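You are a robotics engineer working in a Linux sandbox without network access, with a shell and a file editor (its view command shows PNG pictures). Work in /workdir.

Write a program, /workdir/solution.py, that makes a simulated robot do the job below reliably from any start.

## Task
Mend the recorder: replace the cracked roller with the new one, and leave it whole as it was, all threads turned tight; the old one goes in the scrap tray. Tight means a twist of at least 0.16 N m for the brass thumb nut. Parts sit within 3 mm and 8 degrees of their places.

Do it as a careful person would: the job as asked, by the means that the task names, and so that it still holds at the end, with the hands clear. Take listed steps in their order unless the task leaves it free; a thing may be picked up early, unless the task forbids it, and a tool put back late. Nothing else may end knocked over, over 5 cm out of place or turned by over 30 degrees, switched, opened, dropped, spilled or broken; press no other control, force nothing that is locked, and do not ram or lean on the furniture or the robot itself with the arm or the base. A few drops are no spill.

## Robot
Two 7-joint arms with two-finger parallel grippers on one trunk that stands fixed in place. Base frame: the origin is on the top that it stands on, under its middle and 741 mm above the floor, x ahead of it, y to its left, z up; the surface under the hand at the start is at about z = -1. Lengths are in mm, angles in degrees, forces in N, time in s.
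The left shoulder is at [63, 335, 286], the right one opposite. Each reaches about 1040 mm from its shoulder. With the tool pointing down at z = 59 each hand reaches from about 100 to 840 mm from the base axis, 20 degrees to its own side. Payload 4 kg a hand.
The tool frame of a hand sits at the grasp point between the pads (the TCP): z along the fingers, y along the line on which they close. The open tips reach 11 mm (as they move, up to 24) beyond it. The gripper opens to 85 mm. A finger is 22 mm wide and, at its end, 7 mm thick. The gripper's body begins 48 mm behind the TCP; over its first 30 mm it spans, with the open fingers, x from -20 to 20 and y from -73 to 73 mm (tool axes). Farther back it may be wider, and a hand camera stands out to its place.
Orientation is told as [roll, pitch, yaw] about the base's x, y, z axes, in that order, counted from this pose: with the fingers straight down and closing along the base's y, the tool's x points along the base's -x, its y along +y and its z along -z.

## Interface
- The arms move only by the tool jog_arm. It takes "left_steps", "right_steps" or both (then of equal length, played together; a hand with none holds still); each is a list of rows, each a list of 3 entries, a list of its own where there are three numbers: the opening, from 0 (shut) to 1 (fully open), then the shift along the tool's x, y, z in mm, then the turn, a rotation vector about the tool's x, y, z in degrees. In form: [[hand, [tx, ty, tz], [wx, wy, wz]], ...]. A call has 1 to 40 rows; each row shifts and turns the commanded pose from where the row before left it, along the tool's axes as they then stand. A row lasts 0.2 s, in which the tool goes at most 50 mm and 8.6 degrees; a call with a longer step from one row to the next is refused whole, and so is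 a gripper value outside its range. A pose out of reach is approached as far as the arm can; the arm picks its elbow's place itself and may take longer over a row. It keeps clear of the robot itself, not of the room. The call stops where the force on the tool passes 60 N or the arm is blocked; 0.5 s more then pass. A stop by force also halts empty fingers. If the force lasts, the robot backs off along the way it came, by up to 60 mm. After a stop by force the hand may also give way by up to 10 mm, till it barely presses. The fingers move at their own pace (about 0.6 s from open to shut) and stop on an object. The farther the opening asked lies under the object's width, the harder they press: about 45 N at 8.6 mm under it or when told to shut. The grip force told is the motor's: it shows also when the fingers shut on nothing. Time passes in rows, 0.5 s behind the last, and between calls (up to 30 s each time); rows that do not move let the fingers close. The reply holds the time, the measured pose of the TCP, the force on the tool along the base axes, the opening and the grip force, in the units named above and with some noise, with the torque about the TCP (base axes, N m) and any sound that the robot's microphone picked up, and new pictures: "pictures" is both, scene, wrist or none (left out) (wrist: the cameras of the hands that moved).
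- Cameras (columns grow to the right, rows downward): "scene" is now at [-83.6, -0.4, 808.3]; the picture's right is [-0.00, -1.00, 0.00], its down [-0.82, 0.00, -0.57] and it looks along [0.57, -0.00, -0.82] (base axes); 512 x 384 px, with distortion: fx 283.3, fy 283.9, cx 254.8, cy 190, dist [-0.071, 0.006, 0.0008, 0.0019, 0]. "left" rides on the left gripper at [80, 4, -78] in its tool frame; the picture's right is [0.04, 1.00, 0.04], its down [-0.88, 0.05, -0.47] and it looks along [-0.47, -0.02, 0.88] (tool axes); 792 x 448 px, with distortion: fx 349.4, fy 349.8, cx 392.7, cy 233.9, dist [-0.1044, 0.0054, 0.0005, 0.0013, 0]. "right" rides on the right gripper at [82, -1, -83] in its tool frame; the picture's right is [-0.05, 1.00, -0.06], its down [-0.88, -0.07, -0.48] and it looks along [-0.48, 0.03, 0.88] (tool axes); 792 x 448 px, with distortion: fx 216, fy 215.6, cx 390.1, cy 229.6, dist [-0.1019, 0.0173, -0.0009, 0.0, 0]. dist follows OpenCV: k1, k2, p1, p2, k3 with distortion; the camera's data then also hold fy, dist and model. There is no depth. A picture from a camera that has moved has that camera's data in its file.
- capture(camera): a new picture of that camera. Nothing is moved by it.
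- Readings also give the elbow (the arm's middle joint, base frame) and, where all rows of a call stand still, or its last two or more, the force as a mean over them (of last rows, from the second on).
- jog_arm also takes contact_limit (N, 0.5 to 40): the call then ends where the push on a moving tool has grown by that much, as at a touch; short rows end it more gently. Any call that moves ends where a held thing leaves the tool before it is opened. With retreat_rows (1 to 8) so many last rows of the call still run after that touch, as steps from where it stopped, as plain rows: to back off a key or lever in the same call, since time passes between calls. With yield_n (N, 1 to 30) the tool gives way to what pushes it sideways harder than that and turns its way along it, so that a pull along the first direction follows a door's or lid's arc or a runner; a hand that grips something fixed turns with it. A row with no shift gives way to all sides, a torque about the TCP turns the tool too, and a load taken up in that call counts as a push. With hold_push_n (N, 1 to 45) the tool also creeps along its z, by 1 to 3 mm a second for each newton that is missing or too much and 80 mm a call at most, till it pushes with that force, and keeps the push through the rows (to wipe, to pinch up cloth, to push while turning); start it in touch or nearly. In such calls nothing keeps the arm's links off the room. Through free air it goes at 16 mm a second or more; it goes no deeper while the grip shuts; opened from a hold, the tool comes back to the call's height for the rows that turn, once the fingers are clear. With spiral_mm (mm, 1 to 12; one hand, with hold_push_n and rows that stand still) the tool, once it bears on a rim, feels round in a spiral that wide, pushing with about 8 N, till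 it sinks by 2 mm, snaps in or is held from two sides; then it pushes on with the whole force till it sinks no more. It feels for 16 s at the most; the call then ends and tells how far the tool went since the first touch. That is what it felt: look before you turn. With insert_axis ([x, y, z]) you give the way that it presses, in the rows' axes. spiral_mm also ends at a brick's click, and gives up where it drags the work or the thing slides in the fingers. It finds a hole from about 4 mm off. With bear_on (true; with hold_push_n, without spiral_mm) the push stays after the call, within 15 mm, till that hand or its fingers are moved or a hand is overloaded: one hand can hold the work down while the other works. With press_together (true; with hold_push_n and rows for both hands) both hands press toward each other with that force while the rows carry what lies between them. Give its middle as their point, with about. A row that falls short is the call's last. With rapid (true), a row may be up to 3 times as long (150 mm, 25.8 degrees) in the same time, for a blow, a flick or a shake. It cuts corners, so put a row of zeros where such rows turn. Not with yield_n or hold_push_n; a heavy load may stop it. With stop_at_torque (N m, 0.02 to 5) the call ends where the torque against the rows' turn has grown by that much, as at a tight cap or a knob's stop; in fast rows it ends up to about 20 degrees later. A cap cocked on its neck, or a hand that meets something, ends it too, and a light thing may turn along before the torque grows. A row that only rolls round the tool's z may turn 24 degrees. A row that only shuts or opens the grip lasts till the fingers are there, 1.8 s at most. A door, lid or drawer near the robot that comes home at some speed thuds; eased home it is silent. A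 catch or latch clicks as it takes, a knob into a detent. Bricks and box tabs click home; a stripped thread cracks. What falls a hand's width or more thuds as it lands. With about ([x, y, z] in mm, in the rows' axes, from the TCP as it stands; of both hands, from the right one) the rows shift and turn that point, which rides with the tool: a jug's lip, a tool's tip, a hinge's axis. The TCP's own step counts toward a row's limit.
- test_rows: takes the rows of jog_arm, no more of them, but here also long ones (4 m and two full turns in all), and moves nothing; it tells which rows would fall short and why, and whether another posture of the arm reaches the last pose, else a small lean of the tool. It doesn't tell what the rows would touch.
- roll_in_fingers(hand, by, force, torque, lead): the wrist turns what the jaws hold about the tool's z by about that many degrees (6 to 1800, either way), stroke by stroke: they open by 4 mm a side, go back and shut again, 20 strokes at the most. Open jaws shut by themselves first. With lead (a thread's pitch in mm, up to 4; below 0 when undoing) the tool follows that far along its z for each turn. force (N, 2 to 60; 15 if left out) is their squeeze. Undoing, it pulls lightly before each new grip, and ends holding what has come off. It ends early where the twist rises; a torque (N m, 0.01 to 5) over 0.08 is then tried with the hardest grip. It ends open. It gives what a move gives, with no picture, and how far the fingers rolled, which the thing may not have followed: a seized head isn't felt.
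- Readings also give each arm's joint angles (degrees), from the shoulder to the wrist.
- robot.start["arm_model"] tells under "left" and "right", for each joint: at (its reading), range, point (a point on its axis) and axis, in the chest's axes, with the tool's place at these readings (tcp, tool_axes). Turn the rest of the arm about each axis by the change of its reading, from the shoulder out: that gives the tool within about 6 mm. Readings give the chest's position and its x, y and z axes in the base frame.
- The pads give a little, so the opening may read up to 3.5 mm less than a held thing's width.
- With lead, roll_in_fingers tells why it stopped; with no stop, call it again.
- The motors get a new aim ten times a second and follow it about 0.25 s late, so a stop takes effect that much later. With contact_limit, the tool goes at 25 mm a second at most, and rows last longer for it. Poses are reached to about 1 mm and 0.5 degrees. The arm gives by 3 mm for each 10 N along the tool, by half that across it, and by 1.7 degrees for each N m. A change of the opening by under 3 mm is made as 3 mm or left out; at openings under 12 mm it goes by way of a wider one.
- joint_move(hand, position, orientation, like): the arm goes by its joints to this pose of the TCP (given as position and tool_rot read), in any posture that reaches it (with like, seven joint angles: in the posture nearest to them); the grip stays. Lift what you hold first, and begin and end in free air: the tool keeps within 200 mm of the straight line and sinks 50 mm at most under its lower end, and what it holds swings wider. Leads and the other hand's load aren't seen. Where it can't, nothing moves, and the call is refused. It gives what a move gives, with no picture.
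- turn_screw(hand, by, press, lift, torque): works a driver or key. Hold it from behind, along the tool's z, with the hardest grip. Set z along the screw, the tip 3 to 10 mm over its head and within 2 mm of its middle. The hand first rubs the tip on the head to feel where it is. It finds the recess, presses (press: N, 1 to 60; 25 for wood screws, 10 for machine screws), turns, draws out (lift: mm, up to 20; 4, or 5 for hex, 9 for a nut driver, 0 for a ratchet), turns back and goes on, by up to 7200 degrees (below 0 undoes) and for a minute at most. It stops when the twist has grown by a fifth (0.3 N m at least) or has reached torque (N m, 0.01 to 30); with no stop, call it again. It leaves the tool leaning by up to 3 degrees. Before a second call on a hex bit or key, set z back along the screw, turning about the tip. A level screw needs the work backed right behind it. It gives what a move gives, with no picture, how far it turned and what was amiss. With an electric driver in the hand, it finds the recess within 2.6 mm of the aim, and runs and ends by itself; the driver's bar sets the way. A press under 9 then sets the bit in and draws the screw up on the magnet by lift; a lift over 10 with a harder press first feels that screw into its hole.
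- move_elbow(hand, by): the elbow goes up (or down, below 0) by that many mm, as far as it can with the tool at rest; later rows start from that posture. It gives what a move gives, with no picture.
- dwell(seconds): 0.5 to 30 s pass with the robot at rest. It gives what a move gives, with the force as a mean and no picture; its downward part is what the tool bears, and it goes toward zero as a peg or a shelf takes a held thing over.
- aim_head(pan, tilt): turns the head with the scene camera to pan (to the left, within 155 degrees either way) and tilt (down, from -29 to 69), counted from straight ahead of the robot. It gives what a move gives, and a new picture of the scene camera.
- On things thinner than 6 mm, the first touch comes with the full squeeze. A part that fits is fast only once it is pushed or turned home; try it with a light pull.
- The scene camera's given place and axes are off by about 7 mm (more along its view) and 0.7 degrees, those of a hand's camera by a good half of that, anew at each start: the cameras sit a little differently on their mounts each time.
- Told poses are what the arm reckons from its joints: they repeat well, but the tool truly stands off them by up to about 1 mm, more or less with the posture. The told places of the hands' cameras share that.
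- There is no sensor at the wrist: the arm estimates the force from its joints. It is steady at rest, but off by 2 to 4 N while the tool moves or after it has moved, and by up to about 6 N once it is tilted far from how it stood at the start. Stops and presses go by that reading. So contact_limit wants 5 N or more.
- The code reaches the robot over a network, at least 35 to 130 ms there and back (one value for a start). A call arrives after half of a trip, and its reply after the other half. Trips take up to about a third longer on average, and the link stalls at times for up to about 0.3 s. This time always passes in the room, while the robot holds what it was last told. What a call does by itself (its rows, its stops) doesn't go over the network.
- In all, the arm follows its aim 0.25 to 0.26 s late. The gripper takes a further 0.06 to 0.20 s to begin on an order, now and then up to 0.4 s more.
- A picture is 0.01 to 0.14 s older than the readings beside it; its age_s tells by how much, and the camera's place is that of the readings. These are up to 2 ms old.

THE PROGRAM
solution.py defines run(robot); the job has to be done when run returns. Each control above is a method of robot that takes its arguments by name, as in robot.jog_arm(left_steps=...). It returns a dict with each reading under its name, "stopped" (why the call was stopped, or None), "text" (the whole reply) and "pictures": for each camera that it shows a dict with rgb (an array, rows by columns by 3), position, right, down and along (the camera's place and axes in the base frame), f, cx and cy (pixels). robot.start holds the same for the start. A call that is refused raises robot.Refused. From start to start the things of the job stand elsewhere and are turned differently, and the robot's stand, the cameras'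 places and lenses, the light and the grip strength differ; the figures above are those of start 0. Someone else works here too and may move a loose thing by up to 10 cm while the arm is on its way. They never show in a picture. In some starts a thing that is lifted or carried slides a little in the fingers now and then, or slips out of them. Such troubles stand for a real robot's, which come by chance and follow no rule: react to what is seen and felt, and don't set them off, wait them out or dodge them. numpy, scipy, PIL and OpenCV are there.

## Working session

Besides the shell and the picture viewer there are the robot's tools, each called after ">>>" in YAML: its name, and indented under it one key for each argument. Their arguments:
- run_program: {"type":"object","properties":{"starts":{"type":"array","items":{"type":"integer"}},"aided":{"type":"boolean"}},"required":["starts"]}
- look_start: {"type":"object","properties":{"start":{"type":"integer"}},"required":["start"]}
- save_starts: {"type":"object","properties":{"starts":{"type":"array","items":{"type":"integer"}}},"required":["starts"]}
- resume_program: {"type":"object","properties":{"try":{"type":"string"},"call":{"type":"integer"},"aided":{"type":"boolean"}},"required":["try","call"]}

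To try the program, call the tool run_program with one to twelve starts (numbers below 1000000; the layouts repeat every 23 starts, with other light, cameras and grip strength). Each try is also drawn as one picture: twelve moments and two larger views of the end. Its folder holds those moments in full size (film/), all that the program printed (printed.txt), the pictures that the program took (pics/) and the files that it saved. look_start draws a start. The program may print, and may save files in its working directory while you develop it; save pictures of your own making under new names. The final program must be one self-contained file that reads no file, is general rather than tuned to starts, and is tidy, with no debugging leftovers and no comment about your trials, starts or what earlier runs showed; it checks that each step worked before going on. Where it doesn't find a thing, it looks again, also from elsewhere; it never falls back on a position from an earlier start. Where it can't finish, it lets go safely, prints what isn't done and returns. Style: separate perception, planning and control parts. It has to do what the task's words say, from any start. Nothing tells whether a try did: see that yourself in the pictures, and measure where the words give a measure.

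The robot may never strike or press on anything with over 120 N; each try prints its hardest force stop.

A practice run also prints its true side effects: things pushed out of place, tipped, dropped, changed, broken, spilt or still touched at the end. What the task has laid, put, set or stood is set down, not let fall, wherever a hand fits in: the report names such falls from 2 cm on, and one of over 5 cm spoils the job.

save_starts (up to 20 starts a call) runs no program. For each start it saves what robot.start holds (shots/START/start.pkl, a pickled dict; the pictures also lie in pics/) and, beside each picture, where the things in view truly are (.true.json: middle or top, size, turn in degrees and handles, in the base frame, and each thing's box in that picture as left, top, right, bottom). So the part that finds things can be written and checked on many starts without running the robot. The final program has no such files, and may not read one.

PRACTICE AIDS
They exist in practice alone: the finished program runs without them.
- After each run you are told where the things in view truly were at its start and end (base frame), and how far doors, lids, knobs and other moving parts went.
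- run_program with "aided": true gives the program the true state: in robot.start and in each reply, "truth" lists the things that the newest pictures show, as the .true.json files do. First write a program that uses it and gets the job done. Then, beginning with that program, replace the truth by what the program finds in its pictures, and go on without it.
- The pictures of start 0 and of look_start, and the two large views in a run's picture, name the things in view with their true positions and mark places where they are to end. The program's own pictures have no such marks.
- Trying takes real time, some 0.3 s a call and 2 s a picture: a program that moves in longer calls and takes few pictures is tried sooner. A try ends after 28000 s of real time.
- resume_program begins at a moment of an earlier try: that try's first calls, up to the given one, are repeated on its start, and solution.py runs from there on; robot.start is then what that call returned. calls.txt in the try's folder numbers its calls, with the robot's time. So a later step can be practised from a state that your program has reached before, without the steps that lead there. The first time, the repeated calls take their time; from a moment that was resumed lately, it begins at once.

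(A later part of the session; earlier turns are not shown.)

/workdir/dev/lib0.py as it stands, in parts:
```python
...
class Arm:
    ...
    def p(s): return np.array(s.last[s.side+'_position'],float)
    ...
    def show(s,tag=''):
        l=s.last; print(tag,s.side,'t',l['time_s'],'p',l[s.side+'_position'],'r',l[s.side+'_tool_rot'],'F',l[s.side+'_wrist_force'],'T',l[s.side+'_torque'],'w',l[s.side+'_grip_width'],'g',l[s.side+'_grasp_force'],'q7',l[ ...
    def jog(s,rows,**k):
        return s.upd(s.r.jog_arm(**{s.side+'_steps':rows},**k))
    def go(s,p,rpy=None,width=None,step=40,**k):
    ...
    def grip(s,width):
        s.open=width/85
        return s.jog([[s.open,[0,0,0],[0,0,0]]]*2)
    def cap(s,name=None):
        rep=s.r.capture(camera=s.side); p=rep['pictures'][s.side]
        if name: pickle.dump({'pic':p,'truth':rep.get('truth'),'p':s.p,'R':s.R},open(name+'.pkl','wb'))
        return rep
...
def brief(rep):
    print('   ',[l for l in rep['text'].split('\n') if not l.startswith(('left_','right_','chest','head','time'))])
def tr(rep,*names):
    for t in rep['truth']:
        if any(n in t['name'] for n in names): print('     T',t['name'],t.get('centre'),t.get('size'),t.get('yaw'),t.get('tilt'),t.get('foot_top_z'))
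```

View /workdir/tmp/a.png

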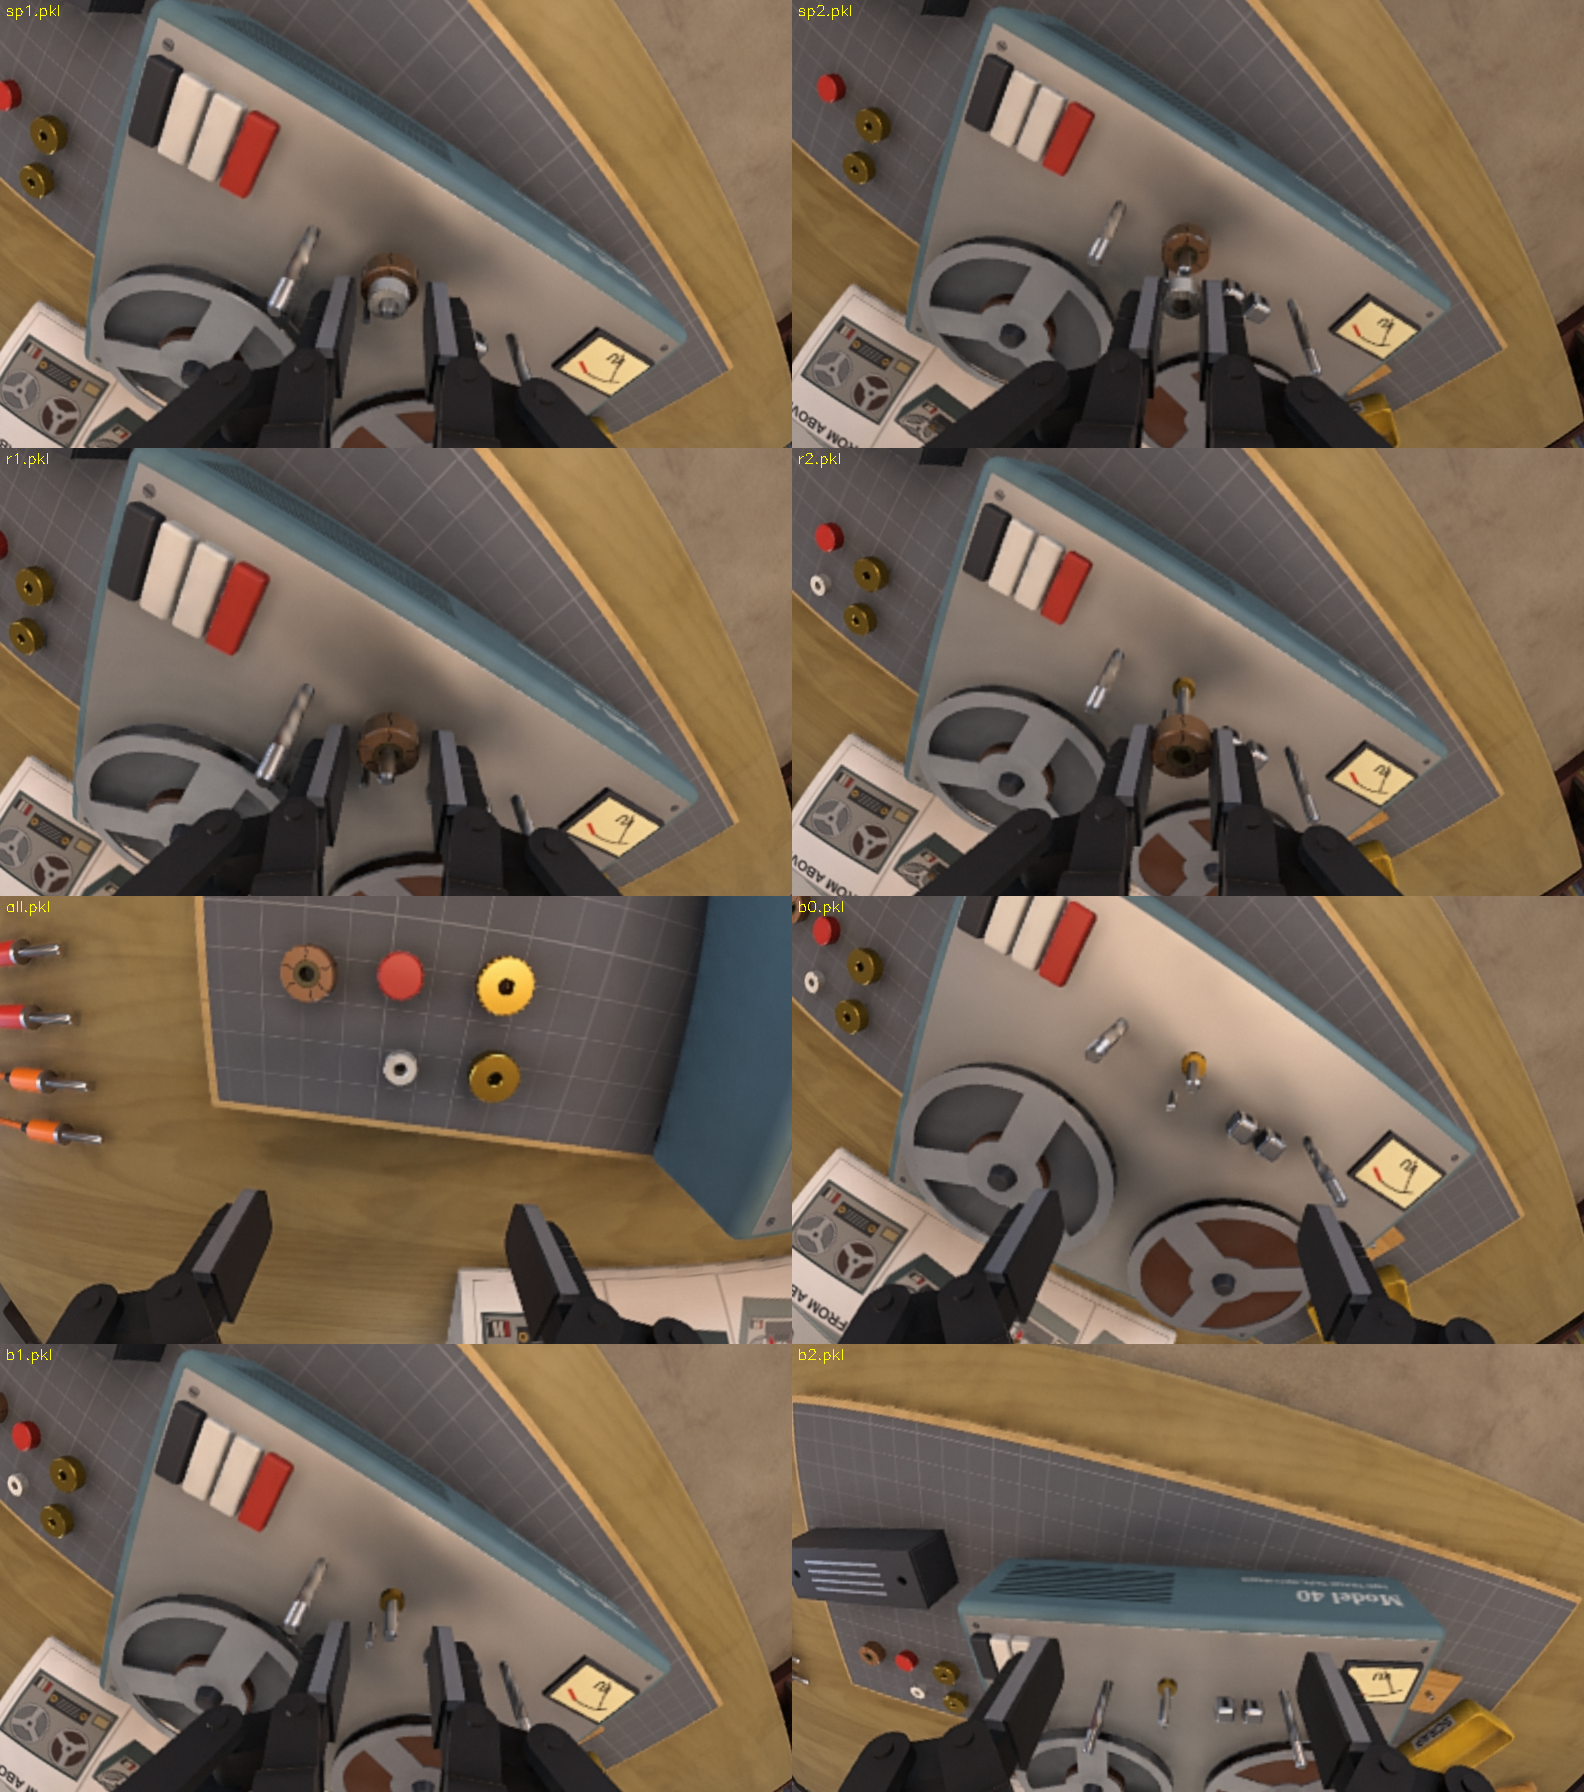

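```bash
cd /workdir && ls && cat dev/lib0.py && cat solution.py | tail -60 && ls runs
```

```text
dev
pics
runs
shots
solution.py
start0
tmp
import numpy as np, cv2, pickle, time
from scipy.spatial.transform import Rotation as Rot
R0=np.diag([-1.,1.,-1.])
def rpy2R(r): return Rot.from_euler('xyz',r,degrees=True).as_matrix()@R0
class Arm:
    def __init__(s,robot,side,st):
        s.r=robot; s.side=side; s.st=st; s.open=min(1,st['last'][side+'_grip_width']/85)
    @property
    def last(s): return s.st['last']
    def upd(s,rep):
        s.st['last']={**s.st['last'],**rep}; return rep
    @property
    def p(s): return np.array(s.last[s.side+'_position'],float)
    @property
    def R(s): return rpy2R(s.last[s.side+'_tool_rot'])
    def show(s,tag=''):
        l=s.last; print(tag,s.side,'t',l['time_s'],'p',l[s.side+'_position'],'r',l[s.side+'_tool_rot'],'F',l[s.side+'_wrist_force'],'T',l[s.side+'_torque'],'w',l[s.side+'_grip_width'],'g',l[s.side+'_grasp_force'],'q7',l[s.side+'_joint angles'][6],(l['stopped'] or '')[:70])
    def jog(s,rows,**k):
        return s.upd(s.r.jog_arm(**{s.side+'_steps':rows},**k))
    def go(s,p,rpy=None,width=None,step=40,**k):
        if width is not None: s.open=width/85
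        r0=np.array(s.last[s.side+'_tool_rot'],float); r1=r0.copy() if rpy is None else np.array(rpy,float)
        p=np.array(p,float); d=p-s.p
        sh=np.array([63,335 if s.side=='left' else -335])
        az=lambda q: np.degrees(np.arctan2(q[1]-sh[1],q[0]-sh[0]))
        q7=(1 if s.side=='left' else -1)*s.last[s.side+'_joint angles'][6]+az(p)-az(s.p)
        dy=(r1[2]-r0[2]+180)%360-180
        dy=min((dy,dy+360,dy-360),key=lambda v:abs(q7-v)+0.01*abs(v))
        r1[2]=r0[2]+dy
        n=int(max(1,np.ceil(np.linalg.norm(d)/step),np.ceil(np.linalg.norm(r1-r0)/7.5)))
        rows=[]
        for i in range(n):
            Ri=rpy2R(r0+(r1-r0)*i/n); Rj=rpy2R(r0+(r1-r0)*(i+1)/n)
            rows.append([s.open,(Ri.T@d/n).tolist(),Rot.from_matrix(Ri.T@Rj).as_rotvec(degrees=True).tolist()])
        for i in range(0,n,40):
            rep=s.jog(rows[i:i+40],**k)
            if 'out of reach' in rep['text']: brief(rep); raise RuntimeError('reach')
            if rep['stopped']: break
        return rep
    def grip(s,width):
        s.open=width/85
        return s.jog([[s.open,[0,0,0],[0,0,0]]]*2)
    def cap(s,name=None):
        rep=s.r.capture(camera=s.side); p=rep['pictures'][s.side]
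        if name: pickle.dump({'pic':p,'truth':rep.get('truth'),'p':s.p,'R':s.R},open(name+'.pkl','wb'))
        return rep
def things(rep,name): return [t for t in rep['truth'] if t['name']==name]
def brief(rep):
    print('   ',[l for l in rep['text'].split('\n') if not l.startswith(('left_','right_','chest','head','time'))])
def tr(rep,*names):
    for t in rep['truth']:
        if any(n in t['name'] for n in names): print('     T',t['name'],t.get('centre'),t.get('size'),t.get('yaw'),t.get('tilt'),t.get('foot_top_z'))
    def show(s,tag=''):
        l=s.last; print(tag,s.side,'t',l['time_s'],'p',l[s.side+'_position'],'r',l[s.side+'_tool_rot'],'F',l[s.side+'_wrist_force'],'T',l[s.side+'_torque'],'w',l[s.side+'_grip_width'],'g',l[s.side+'_grasp_force'],'q7',l[s.side+'_joint angles'][6],(l['stopped'] or '')[:70])
    def jog(s,rows,**k):
        return s.upd(s.r.jog_arm(**{s.side+'_steps':rows},**k))
    def go(s,p,rpy=None,width=None,step=40,**k):
        if width is not None: s.open=width/85
        r0=np.array(s.last[s.side+'_tool_rot'],float); r1=r0.copy() if rpy is None else np.array(rpy,float)
        p=np.array(p,float); d=p-s.p
        sh=np.array([63,335 if s.side=='left' else -335])
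        az=lambda q: np.degrees(np.arctan2(q[1]-sh[1],q[0]-sh[0]))
        q7=(1 if s.side=='left' else -1)*s.last[s.side+'_joint angles'][6]+az(p)-az(s.p)
        dy=(r1[2]-r0[2]+180)%360-180
        dy=min((dy,dy+360,dy-360),key=lambda v:abs(q7-v)+0.01*abs(v))
        r1[2]=r0[2]+dy
        n=int(max(1,np.ceil(np.linalg.norm(d)/step),np.ceil(np.linalg.norm(r1-r0)/7.5)))
        rows=[]
        for i in range(n):
            Ri=rpy2R(r0+(r1-r0)*i/n); Rj=rpy2R(r0+(r1-r0)*(i+1)/n)
            rows.append([s.open,(Ri.T@d/n).tolist(),Rot.from_matrix(Ri.T@Rj).as_rotvec(degrees=True).tolist()])
        for i in range(0,n,40):
            rep=s.jog(rows[i:i+40],**k)
            if 'out of reach' in rep['text']: brief(rep); raise RuntimeError('reach')
            if rep['stopped']: break
        return rep
    def grip(s,width):
        s.open=width/85
        return s.jog([[s.open,[0,0,0],[0,0,0]]]*2)
    def cap(s,name=None):
        rep=s.r.capture(camera=s.side); p=rep['pictures'][s.side]
        if name: pickle.dump({'pic':p,'truth':rep.get('truth'),'p':s.p,'R':s.R},open(name+'.pkl','wb'))
        return rep
def things(rep,name): return [t for t in rep['truth'] if t['name']==name]
def brief(rep):
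    print('   ',[l for l in rep['text'].split('\n') if not l.startswith(('left_','right_','chest','head','time'))])
def tr(rep,*names):
    for t in rep['truth']:
        if any(n in t['name'] for n in names): print('     T',t['name'],t.get('centre'),t.get('size'),t.get('yaw'),t.get('tilt'),t.get('foot_top_z'))
def run(robot):
    st={'last':robot.start}
    L=Arm(robot,'left',st); Rr=Arm(robot,'right',st)
    Y=[0,0,217]; S=[578.7,0]
    def park(xy,name,key):
        L.go([*S,175]); L.go([*xy,175],[0,0,180]); L.go([*xy,42]); L.go([*xy,30],step=0.8,contact_limit=6); L.show('down'); L.grip(34); L.go([*xy,70]); tr(L.cap(name),key); L.go([*xy,175])
    L.open=0; Rr.open=0; S=[579.3,0]
    Rr.go(Rr.p+[0,0,12]); Rr.go(Rr.p+[-60,-80,130]); Rr.go([450,-330,300],[0,0,-90])
    L.go(L.p+[0,0,50],step=10); L.cap('k1')
    L.go([480,250,190]); L.go([480,250,50]); L.go([480,250,25],step=0.8,contact_limit=6); L.show('down tilted'); tr(L.cap('k2'),'cap')
    L.grip(26); L.go([480,250,70]); tr(L.cap('k3'),'cap'); L.go([480,240,175],[0,0,180]); L.upd(robot.move_elbow(hand='left',by=200))
    L.go([*S,175],Y,width=26); L.cap('sp0'); L.go([*S,122],Y,step=5,contact_limit=7); L.go([*S,122],Y); L.show(); L.cap('sp1')
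    L.grip(11); L.show('spacer'); L.go([*S,150],step=3,contact_limit=7); L.show(); tr(L.cap('sp2'),'spacer','cracked')
    if L.p[2]<145: return
    park([440,240],'sp3','spacer')
    L.go([*S,175],Y,width=31); L.cap('r0'); L.go([*S,111.5],Y,step=4,contact_limit=7); L.show(); L.cap('r1')
    L.grip(18); L.show('roller'); L.go([*S,150],step=3,contact_limit=7); L.show(); tr(L.cap('r2'),'cracked')
    if L.p[2]<145: return
    park([480,280],'r3','cracked')
    L.go([410,240,90],[0,0,180],width=85); L.cap('all'); L.go([410,240,175])
    L.go([*S,175],Y,width=85); L.go([S[0]-30,S[1]-20,150],Y); L.cap('b0'); L.go([*S,150],Y,width=30); L.go([*S,135],Y); L.cap('b1')
    L.go([*S,150],Y,width=0); L.grip(0); L.go([*S,125],step=0.8,contact_limit=6); L.show('spindle top')
    L.go([*S,175],Y); L.go([S[0]+70,S[1],150],[0,0,187],width=85); L.cap('b2')
002_start1
004_start0
005_start0
006_start0
008_start0
009_start0
010_start0
011_start0
012_start0
013_start0
014_start0
015_start0
016_start0
017_start0
018_start0
019_start0
020_start0
```

```bash
cd /workdir && cat dev/cam.py dev/mont.py dev/statics.py dev/ov.py; tail -30 runs/020_start0/calls.txt; tail -40 runs/020_start0/printed.txt
```

```text
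import numpy as np, cv2, pickle
def K(p): return np.array([[p['f'],0,p['cx']],[0,p['fy'],p['cy']],[0,0,1.]])
def RC(p): return np.array([p['right'],p['down'],p['along']])
def proj(p,X):
    c=(np.asarray(X,float)-p['position'])@RC(p).T
    x=c[...,0]/c[...,2];y=c[...,1]/c[...,2];r=x*x+y*y;k1,k2,p1,p2,k3=p['dist']
    s=1+k1*r+k2*r*r+k3*r**3
    return np.stack([p['f']*(x*s+2*p1*x*y+p2*(r+2*x*x))+p['cx'],p['fy']*(y*s+p1*(r+2*y*y)+2*p2*x*y)+p['cy']],-1)
def ortho(p,c,z,ang,hw,hh,res):
    a=np.radians(ang);U=np.array([np.cos(a),np.sin(a),0]);V=np.array([np.sin(a),-np.cos(a),0])
    uu,vv=np.meshgrid(np.arange(-hw,hw,res),np.arange(-hh,hh,res))
    X=np.array([c[0],c[1],z])+uu[...,None]*U+vv[...,None]*V
    m=proj(p,X).astype(np.float32)
    return cv2.remap(p['rgb'],m[...,0],m[...,1],cv2.INTER_CUBIC)
def grid(im,hw,hh,res,step=10):
    im=im[:,:,::-1].copy()
    for u in range(-int(hw//step)*step,int(hw),step):
        x=int((u+hw)/res); cv2.line(im,(x,0),(x,8),(0,255,0),1)
        if u%(2*step)==0: cv2.putText(im,str(u),(x-10,20),0,.4,(0,255,0),1)
        for v in range(-int(hh//step)*step,int(hh),step):
            y=int((v+hh)/res); cv2.circle(im,(x,y),1,(0,255,0),-1)
            if u==0: cv2.putText(im,str(v),(2,y+4),0,.4,(0,255,0),1)
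    return im
def L(f): 
    d=pickle.load(open(f,'rb')); return d.get('pic',d)
import sys,cv2,numpy as np,pickle
def load(f):
    if f.endswith('.pkl'):
        d=pickle.load(open(f,'rb')); d=d.get('pic',d); return d['rgb'][:,:,::-1].copy()
    return cv2.imread(f)
def mont(ims,cols):
    h=max(i.shape[0] for i in ims); w=max(i.shape[1] for i in ims)
    ims=[cv2.copyMakeBorder(i,0,h-i.shape[0],0,w-i.shape[1],0) for i in ims]
    while len(ims)%cols: ims.append(ims[0]*0)
    return np.vstack([np.hstack(ims[i:i+cols]) for i in range(0,len(ims),cols)])
if __name__=='__main__':
    out,cols,rot=sys.argv[1],int(sys.argv[2]),int(sys.argv[3])
    ims=[]
    for f in sys.argv[4:]:
        im=np.ascontiguousarray(np.rot90(load(f),rot)); cv2.putText(im,f.split('/')[-1],(5,15),0,.5,(0,255,255),1); ims.append(im)
    cv2.imwrite(out,mont(ims,cols))
import pickle,numpy as np
from scipy.spatial.transform import Rotation as Rot
from scipy.optimize import least_squares
M=pickle.load(open('shots/0/start.pkl','rb'))['arm_model']
R0=np.diag([-1.,1.,-1.])
def fk(side,q):
    m=M[side]; P=np.array(m['point'])+[0,0,285.9]; A=np.array(m['axis'],float); t=np.array(m['tcp'])+[0,0,285.9]; T=np.array(m['tool_axes']).T
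    for i in range(7):
        R=Rot.from_rotvec(A[i]/np.linalg.norm(A[i])*np.radians(q[i]-m['at'][i])).as_matrix()
        P[i+1:]=(P[i+1:]-P[i])@R.T+P[i]; A[i+1:]=A[i+1:]@R.T; t=R@(t-P[i])+P[i]; T=R@T
    return P,A,t,T
def u(v): return v/np.linalg.norm(v)
def torques(side,q,F):
    P,A,t,T=fk(side,q)
    links=[(1,1.164,P[1]+99.6*u(P[3]-P[1])),(2,1.164,P[2]+118*u(P[3]-P[1])),(3,.93,P[3]+75.5*u(P[5]-P[3])),(4,.678,P[4]+64*u(P[5]-P[3])),(5,.678,P[5]+45.5*T[:,2]),(6,.5,P[5]+136*T[:,2]),(6,1.05,P[6]+55*T[:,2])]
    tau=np.zeros(7)
    for j in range(7):
        tau[j]=A[j]@np.cross(t+19*T[:,2]-P[j],F)+sum(A[j]@np.cross(c-P[j],[0,0,-9.81*m]) for k,m,c in links if k>=j)
    return tau/1000
def ik(side,p,R,q0,q3):
    def f(q):
        P,A,t,T=fk(side,q); return np.r_[t-p,5*Rot.from_matrix(T@R.T).as_rotvec(degrees=True),q[2]-q3]
    r=least_squares(f,q0); return r.x,r.cost
if __name__=='__main__':
    np.set_printoptions(precision=1,suppress=True,linewidth=150)
    A=[38.7,50.3,14.6,62.1,-12.4,69,-62];B=[57.4,61.5,65,63.3,-53.7,83.5,-40]
    print(fk('left',A)[2],fk('left',B)[2])
    for q,F in((A,[0,0,0]),(A,[9.9,-5.1,-19.5]),(A,[10.8,-5.8,-22.3]),(A,[6.1,-3.6,-18.5]),(B,[6.1,-3.4,-24]),(B,[4.6,-1.5,-23.1]),([36.9,56.3,14.4,49.5,-11.5,82.7,-63],[8.6,-5.2,-19.7])): print(torques('left',q,np.array(F)))
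    lim=np.array([39,39,39,39,9,9,9.])
    for tilt in (0,15,30,45):
      for ld in ((0,) if tilt==0 else (-90,-45,0,45,90)):
        best=[]
        a=np.radians(147+ld); lean=np.array([np.cos(a),np.sin(a),0])
        R=Rot.from_rotvec(np.cross([0,0,1],lean)*np.radians(tilt)).as_matrix()@Rot.from_euler('z',150,degrees=True).as_matrix()@R0
        p=np.array([579,0,109])-19*R[:,2]
        for sg in(1,-1):
            q=np.array(A)
            for q3 in np.arange(0,121,15)*sg:
                q,c=ik('left',p,R,q,q3)
                if c>1: break
                g=torques('left',q,np.zeros(3)); e=torques('left',q,np.array([0,0,-1.]))-g
                cap=(lim-g*np.sign(e))/np.maximum(abs(e),1e-6)
                best.append((q3,round(cap.min()),cap.argmin()+1,round(fk('left',q)[0][3][2])))
        print(tilt,ld,' '.join(f'{a}:{b}N/j{c}/z{d}' for a,b,c,d in sorted(best)[::2]))
import pickle,json,numpy as np,cv2
ims=[]
for s in range(23):
    d=pickle.load(open(f'shots/{s}/start.pkl','rb'))
    t=json.load(open(f'shots/{s}/pics/000_scene.true.json'))['things']
    print(s,'L',d['left_position'],'R',d['right_position'],{c:(p['f'],p['rgb'].shape[:2]) for c,p in d['pictures'].items()}, d['head pan, tilt'])
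    for x in t:
        print('    ',x['name'],x.get('centre',x.get('top')),x.get('size'),x.get('yaw'),x.get('tilt'),x.get('foot_top_z'))
    im=d['pictures']['scene']['rgb'][:,:,::-1].copy()
    cv2.putText(im,str(s),(10,30),0,1,(0,255,255),2)
    ims.append(cv2.resize(im,(512,384)))
ims.append(ims[0]*0)
for k in range(2):
    cv2.imwrite(f'tmp/ov{k}.png',np.vstack([np.hstack(ims[k*12+r*4:k*12+r*4+4]) for r in range(3)]))
211 538.9 s jog_arm
212 539.0 s capture
213 543.6 s jog_arm
214 543.7 s capture
215 545.0 s jog_arm
216 548.2 s jog_arm
217 548.3 s capture
218 549.1 s jog_arm
219 551.4 s jog_arm
220 552.9 s jog_arm
221 555.8 s jog_arm
222 557.0 s jog_arm
223 557.8 s jog_arm
224 557.9 s capture
225 559.3 s jog_arm
226 560.6 s jog_arm
227 560.8 s capture
228 562.1 s jog_arm
229 564.4 s jog_arm
230 565.4 s jog_arm
231 565.5 s capture
232 566.9 s jog_arm
233 567.8 s jog_arm
234 567.9 s capture
235 568.7 s jog_arm
236 569.7 s jog_arm
237 575.4 s jog_arm
238 576.4 s jog_arm
239 578.0 s jog_arm
240 578.1 s capture
down tilted left t 506.0 p [481.5, 250.4, 36.2] r [0.0, 35.0, 97.0] F [0.7, 0.6, 1.0] T [-0.14, 0.24, -0.04] w 18.5 g 44.6 q7 74.5 stopped in row 22 (left hand): the force on the tool changed by as muc
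     T roller cap [483.0, 240.0, 19.0] [19.0, 19.0, 10.0] 96.0 1 [14.0, 24.0]
     T roller cap [483.0, 241.0, 15.0] [19.0, 19.0, 10.0] 96.0 0 [10.0, 20.0]
 left t 519.9 p [578.8, -0.6, 122.1] r [0.0, -0.3, -143.0] F [-0.5, 0.6, 0.7] T [-0.17, -0.08, 0.14] w 26.0 g 0.0 q7 -68.6 
spacer left t 521.4 p [578.9, -0.3, 121.9] r [0.0, -0.3, -143.0] F [-0.3, 0.5, 0.9] T [-0.17, -0.06, 0.1] w 14.8 g 16.7 q7 -68.6 
 left t 524.8 p [579.2, 0.4, 149.0] r [0.0, -0.3, -143.0] F [0.0, 0.6, 0.5] T [-0.26, 0.03, -0.06] w 14.8 g 16.8 q7 -68.5 
     T roller spacer [580.0, 1.0, 127.0] [15.0, 14.0, 7.0] 97.0 0 [123.0, 131.0]
     T cracked roller [580.0, 0.0, 91.0] [22.0, 22.0, 11.0] 97.0 0 [85.0, 96.0]
down left t 532.7 p [440.8, 239.4, 35.9] r [0.0, 0.0, 179.9] F [-1.4, 0.6, 1.6] T [-0.04, -0.06, -0.05] w 14.8 g 16.9 q7 -20.4 stopped in row 11 (left hand): the force on the tool changed by as muc
     T roller spacer [442.0, 239.0, 14.0] [15.0, 14.0, 7.0] 60.0 0 [10.0, 18.0]
 left t 543.6 p [578.1, -0.9, 112.6] r [0.3, -0.3, -143.1] F [-0.7, -1.3, 0.2] T [0.05, 0.05, 0.12] w 30.8 g 0.0 q7 -68.5 
roller left t 545.0 p [578.3, -1.0, 111.9] r [0.2, -0.3, -143.0] F [-1.0, -0.4, 0.5] T [-0.02, -0.07, -0.01] w 22.4 g 16.9 q7 -68.5 
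 left t 548.2 p [579.8, -0.0, 149.7] r [0.3, -0.3, -143.1] F [-0.1, -1.0, 0.0] T [0.17, 0.03, -0.16] w 22.4 g 16.4 q7 -68.3 
     T cracked roller [581.0, 1.0, 129.0] [22.0, 22.0, 11.0] 97.0 0 [123.0, 134.0]
down left t 555.8 p [480.4, 279.4, 36.9] r [-0.1, 0.1, -179.8] F [0.2, 0.4, 1.0] T [-0.12, 0.19, -0.01] w 22.4 g 16.6 q7 -13.8 stopped in row 12 (left hand): the force on the tool changed by as muc
     T cracked roller [483.0, 279.0, 16.0] [22.0, 22.0, 11.0] 60.0 0 [10.0, 21.0]
spindle top left t 575.4 p [579.1, -0.3, 133.3] r [-0.3, -0.2, -143.3] F [0.3, -0.3, 1.5] T [0.06, 0.03, 0.02] w 0.0 g 33.6 q7 -68.6 stopped in row 25 (left hand): the force on the tool changed by as muc
```

```bash
cd /workdir && ls runs/020_start0 runs/020_start0/pics runs/020_start0/film; python dev/mont.py tmp/m.png 2 0 runs/020_start0/{all,b0,b1,b2,r2,sp1}.pkl
```

```text
runs/020_start0:
all.pkl
b0.pkl
b1.pkl
b2.pkl
calls.txt
film
film.png
k1.pkl
k2.pkl
k3.pkl
pics
printed.txt
r0.pkl
r1.pkl
r2.pkl
r3.pkl
solution.py
sp0.pkl
sp1.pkl
sp2.pkl
sp3.pkl

runs/020_start0/film:
00_437s.png
01_460s.png
02_460s.png
03_485s.png
04_485s.png
05_512s.png
06_512s.png
07_544s.png
08_544s.png
09_575s.png
10_575s.png
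11_578s.png

runs/020_start0/pics:
219_left.json
219_left.png
223_left.json
223_left.png
226_left.json
226_left.png
231_left.json
231_left.png
234_left.json
234_left.png
237_left.json
237_left.png
244_left.json
244_left.png
247_left.json
247_left.png
250_left.json
250_left.png
253_left.json
253_left.png
260_left.json
260_left.png
263_left.json
263_left.png
267_left.json
267_left.png
270_left.json
270_left.png
277_left.json
277_left.png
```

View /workdir/tmp/m.png

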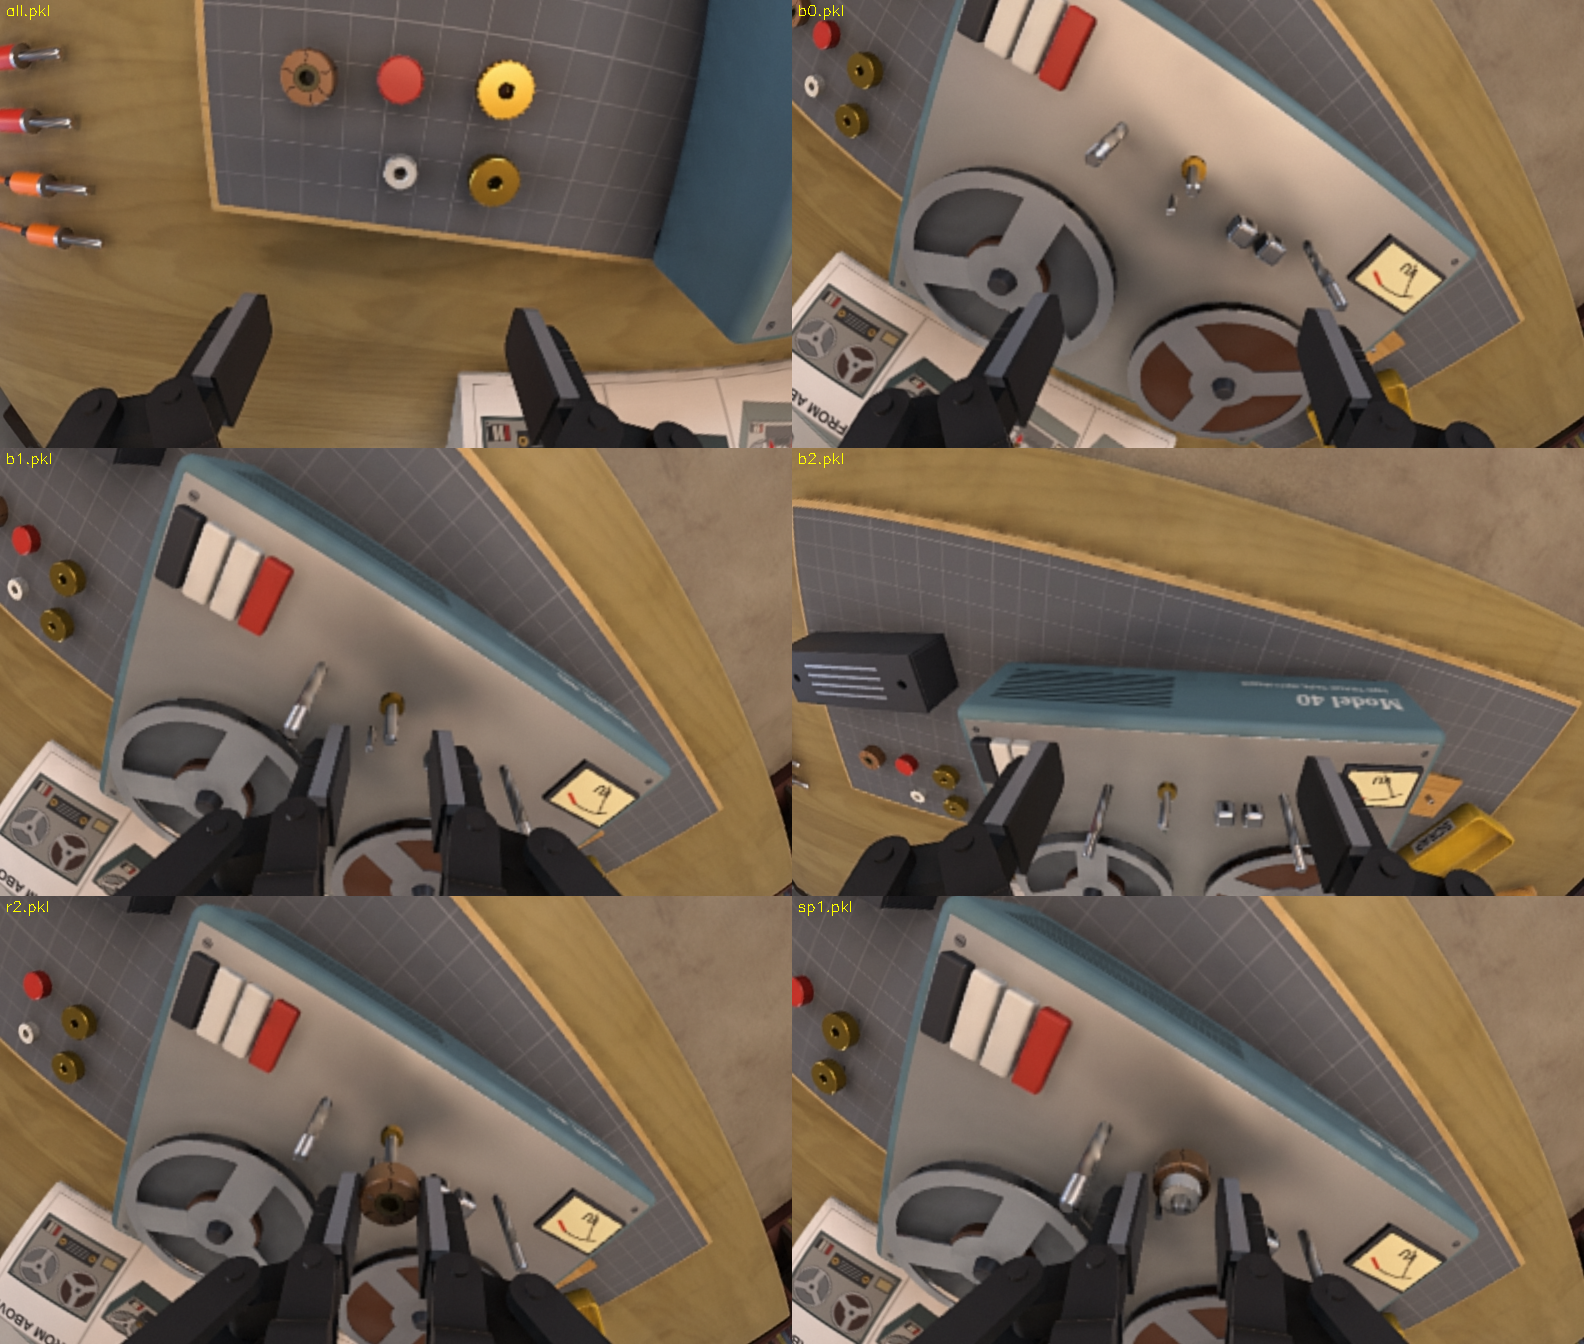

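View /workdir/start0/pics/000_scene.png

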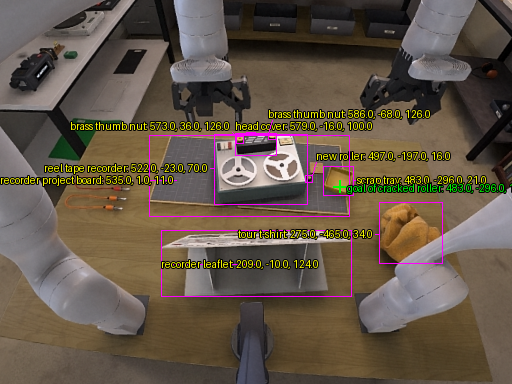

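```bash
cd /workdir && cat dev/lib0.py > solution.py && cat >> solution.py <<'EOF'
def run(robot):
    st={'last':robot.start}
    L=Arm(robot,'left',st); Rr=Arm(robot,'right',st)
    Y=[0,0,217]; S=[579.3,0]
    Rr.go([350,-520,350],[0,0,-120])
    L.go([600,-100,200]); L.go([497,-170,190],[0,0,97],width=85); tr(L.cap('n0'),'new roller','tray')
    L.go([497,-197,120],[0,0,97],width=34); tr(L.cap('n1'),'new roller')
    L.go([497,-197,60],[0,0,97],step=10,contact_limit=8);L.show(); tr(L.cap('n2'),'new roller')
    L.go([497,-197,37],[0,0,97],step=5,contact_limit=8);L.go([497,-197,37],[0,0,97]); L.show(); L.cap('n3')
    L.grip(18); L.show('gripped'); L.go([497,-197,180],step=20); tr(L.cap('n4'),'new roller')
    L.go([*S,180],Y); L.go([*S,142],Y); L.go([*S,142],Y); L.show(); tr(L.cap('n5'),'new roller')
    brief(L.go([*S,109],Y,step=1,contact_limit=6)); L.show('down'); tr(L.cap('n6'),'new roller')
    if L.p[2]>120:
        brief(L.jog([[L.open,[0,0,0],[0,0,0]]]*5,hold_push_n=6,spiral_mm=3)); L.show('spiral'); tr(L.cap('n7'),'new roller')
    if L.p[2]>120: return
    L.grip(30); L.go([*S,180],Y,step=15); tr(L.cap('n8'),'new roller')
    # spacer, deliberately 1.5 mm off
    L.go([441,239,175],[0,0,180],width=26); L.go([441,239,36]); L.go([441,239,36],[0,0,180]); L.cap('s0'); L.grip(11); L.show('spacer'); L.go([441,239,175]); 
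    S2=[S[0]+1.5,S[1]]
    L.go([*S2,180],Y); L.go([*S2,142],Y); L.go([*S2,142],Y); L.show(); tr(L.cap('s1'),'spacer')
    brief(L.go([*S2,119],Y,step=1,contact_limit=6)); L.show('down'); tr(L.cap('s2'),'spacer')
    if L.p[2]>128:
        brief(L.jog([[L.open,[0,0,0],[0,0,0]]]*5,hold_push_n=6,spiral_mm=3)); L.show('spiral'); tr(L.cap('s3'),'spacer')
    if L.p[2]>128: return
    L.grip(24); L.go([*S,180],Y,step=15); tr(L.cap('s4'),'spacer')
    # cap
    L.go([482,241,175],[0,0,180],width=28); L.go([482,241,37]); L.go([482,241,37],[0,0,180]); L.cap('c0'); L.grip(0); L.show('cap'); L.go([482,241,175]); 
    L.go([*S,180],Y); L.go([*S,142],Y); L.go([*S,142],Y); L.show(); tr(L.cap('c1'),'cap')
    brief(L.go([*S,128],Y,step=0.7,contact_limit=6)); L.show('down'); tr(L.cap('c2'),'cap')
    for i in range(12):
        r=L.jog([[0,[0,0,1],[0,0,0]]]); brief(r); L.show('push')
        if 'click' in r['text']: break
    tr(L.cap('c3'),'cap','spacer','new')
EOF
```

```text
(no output)
```

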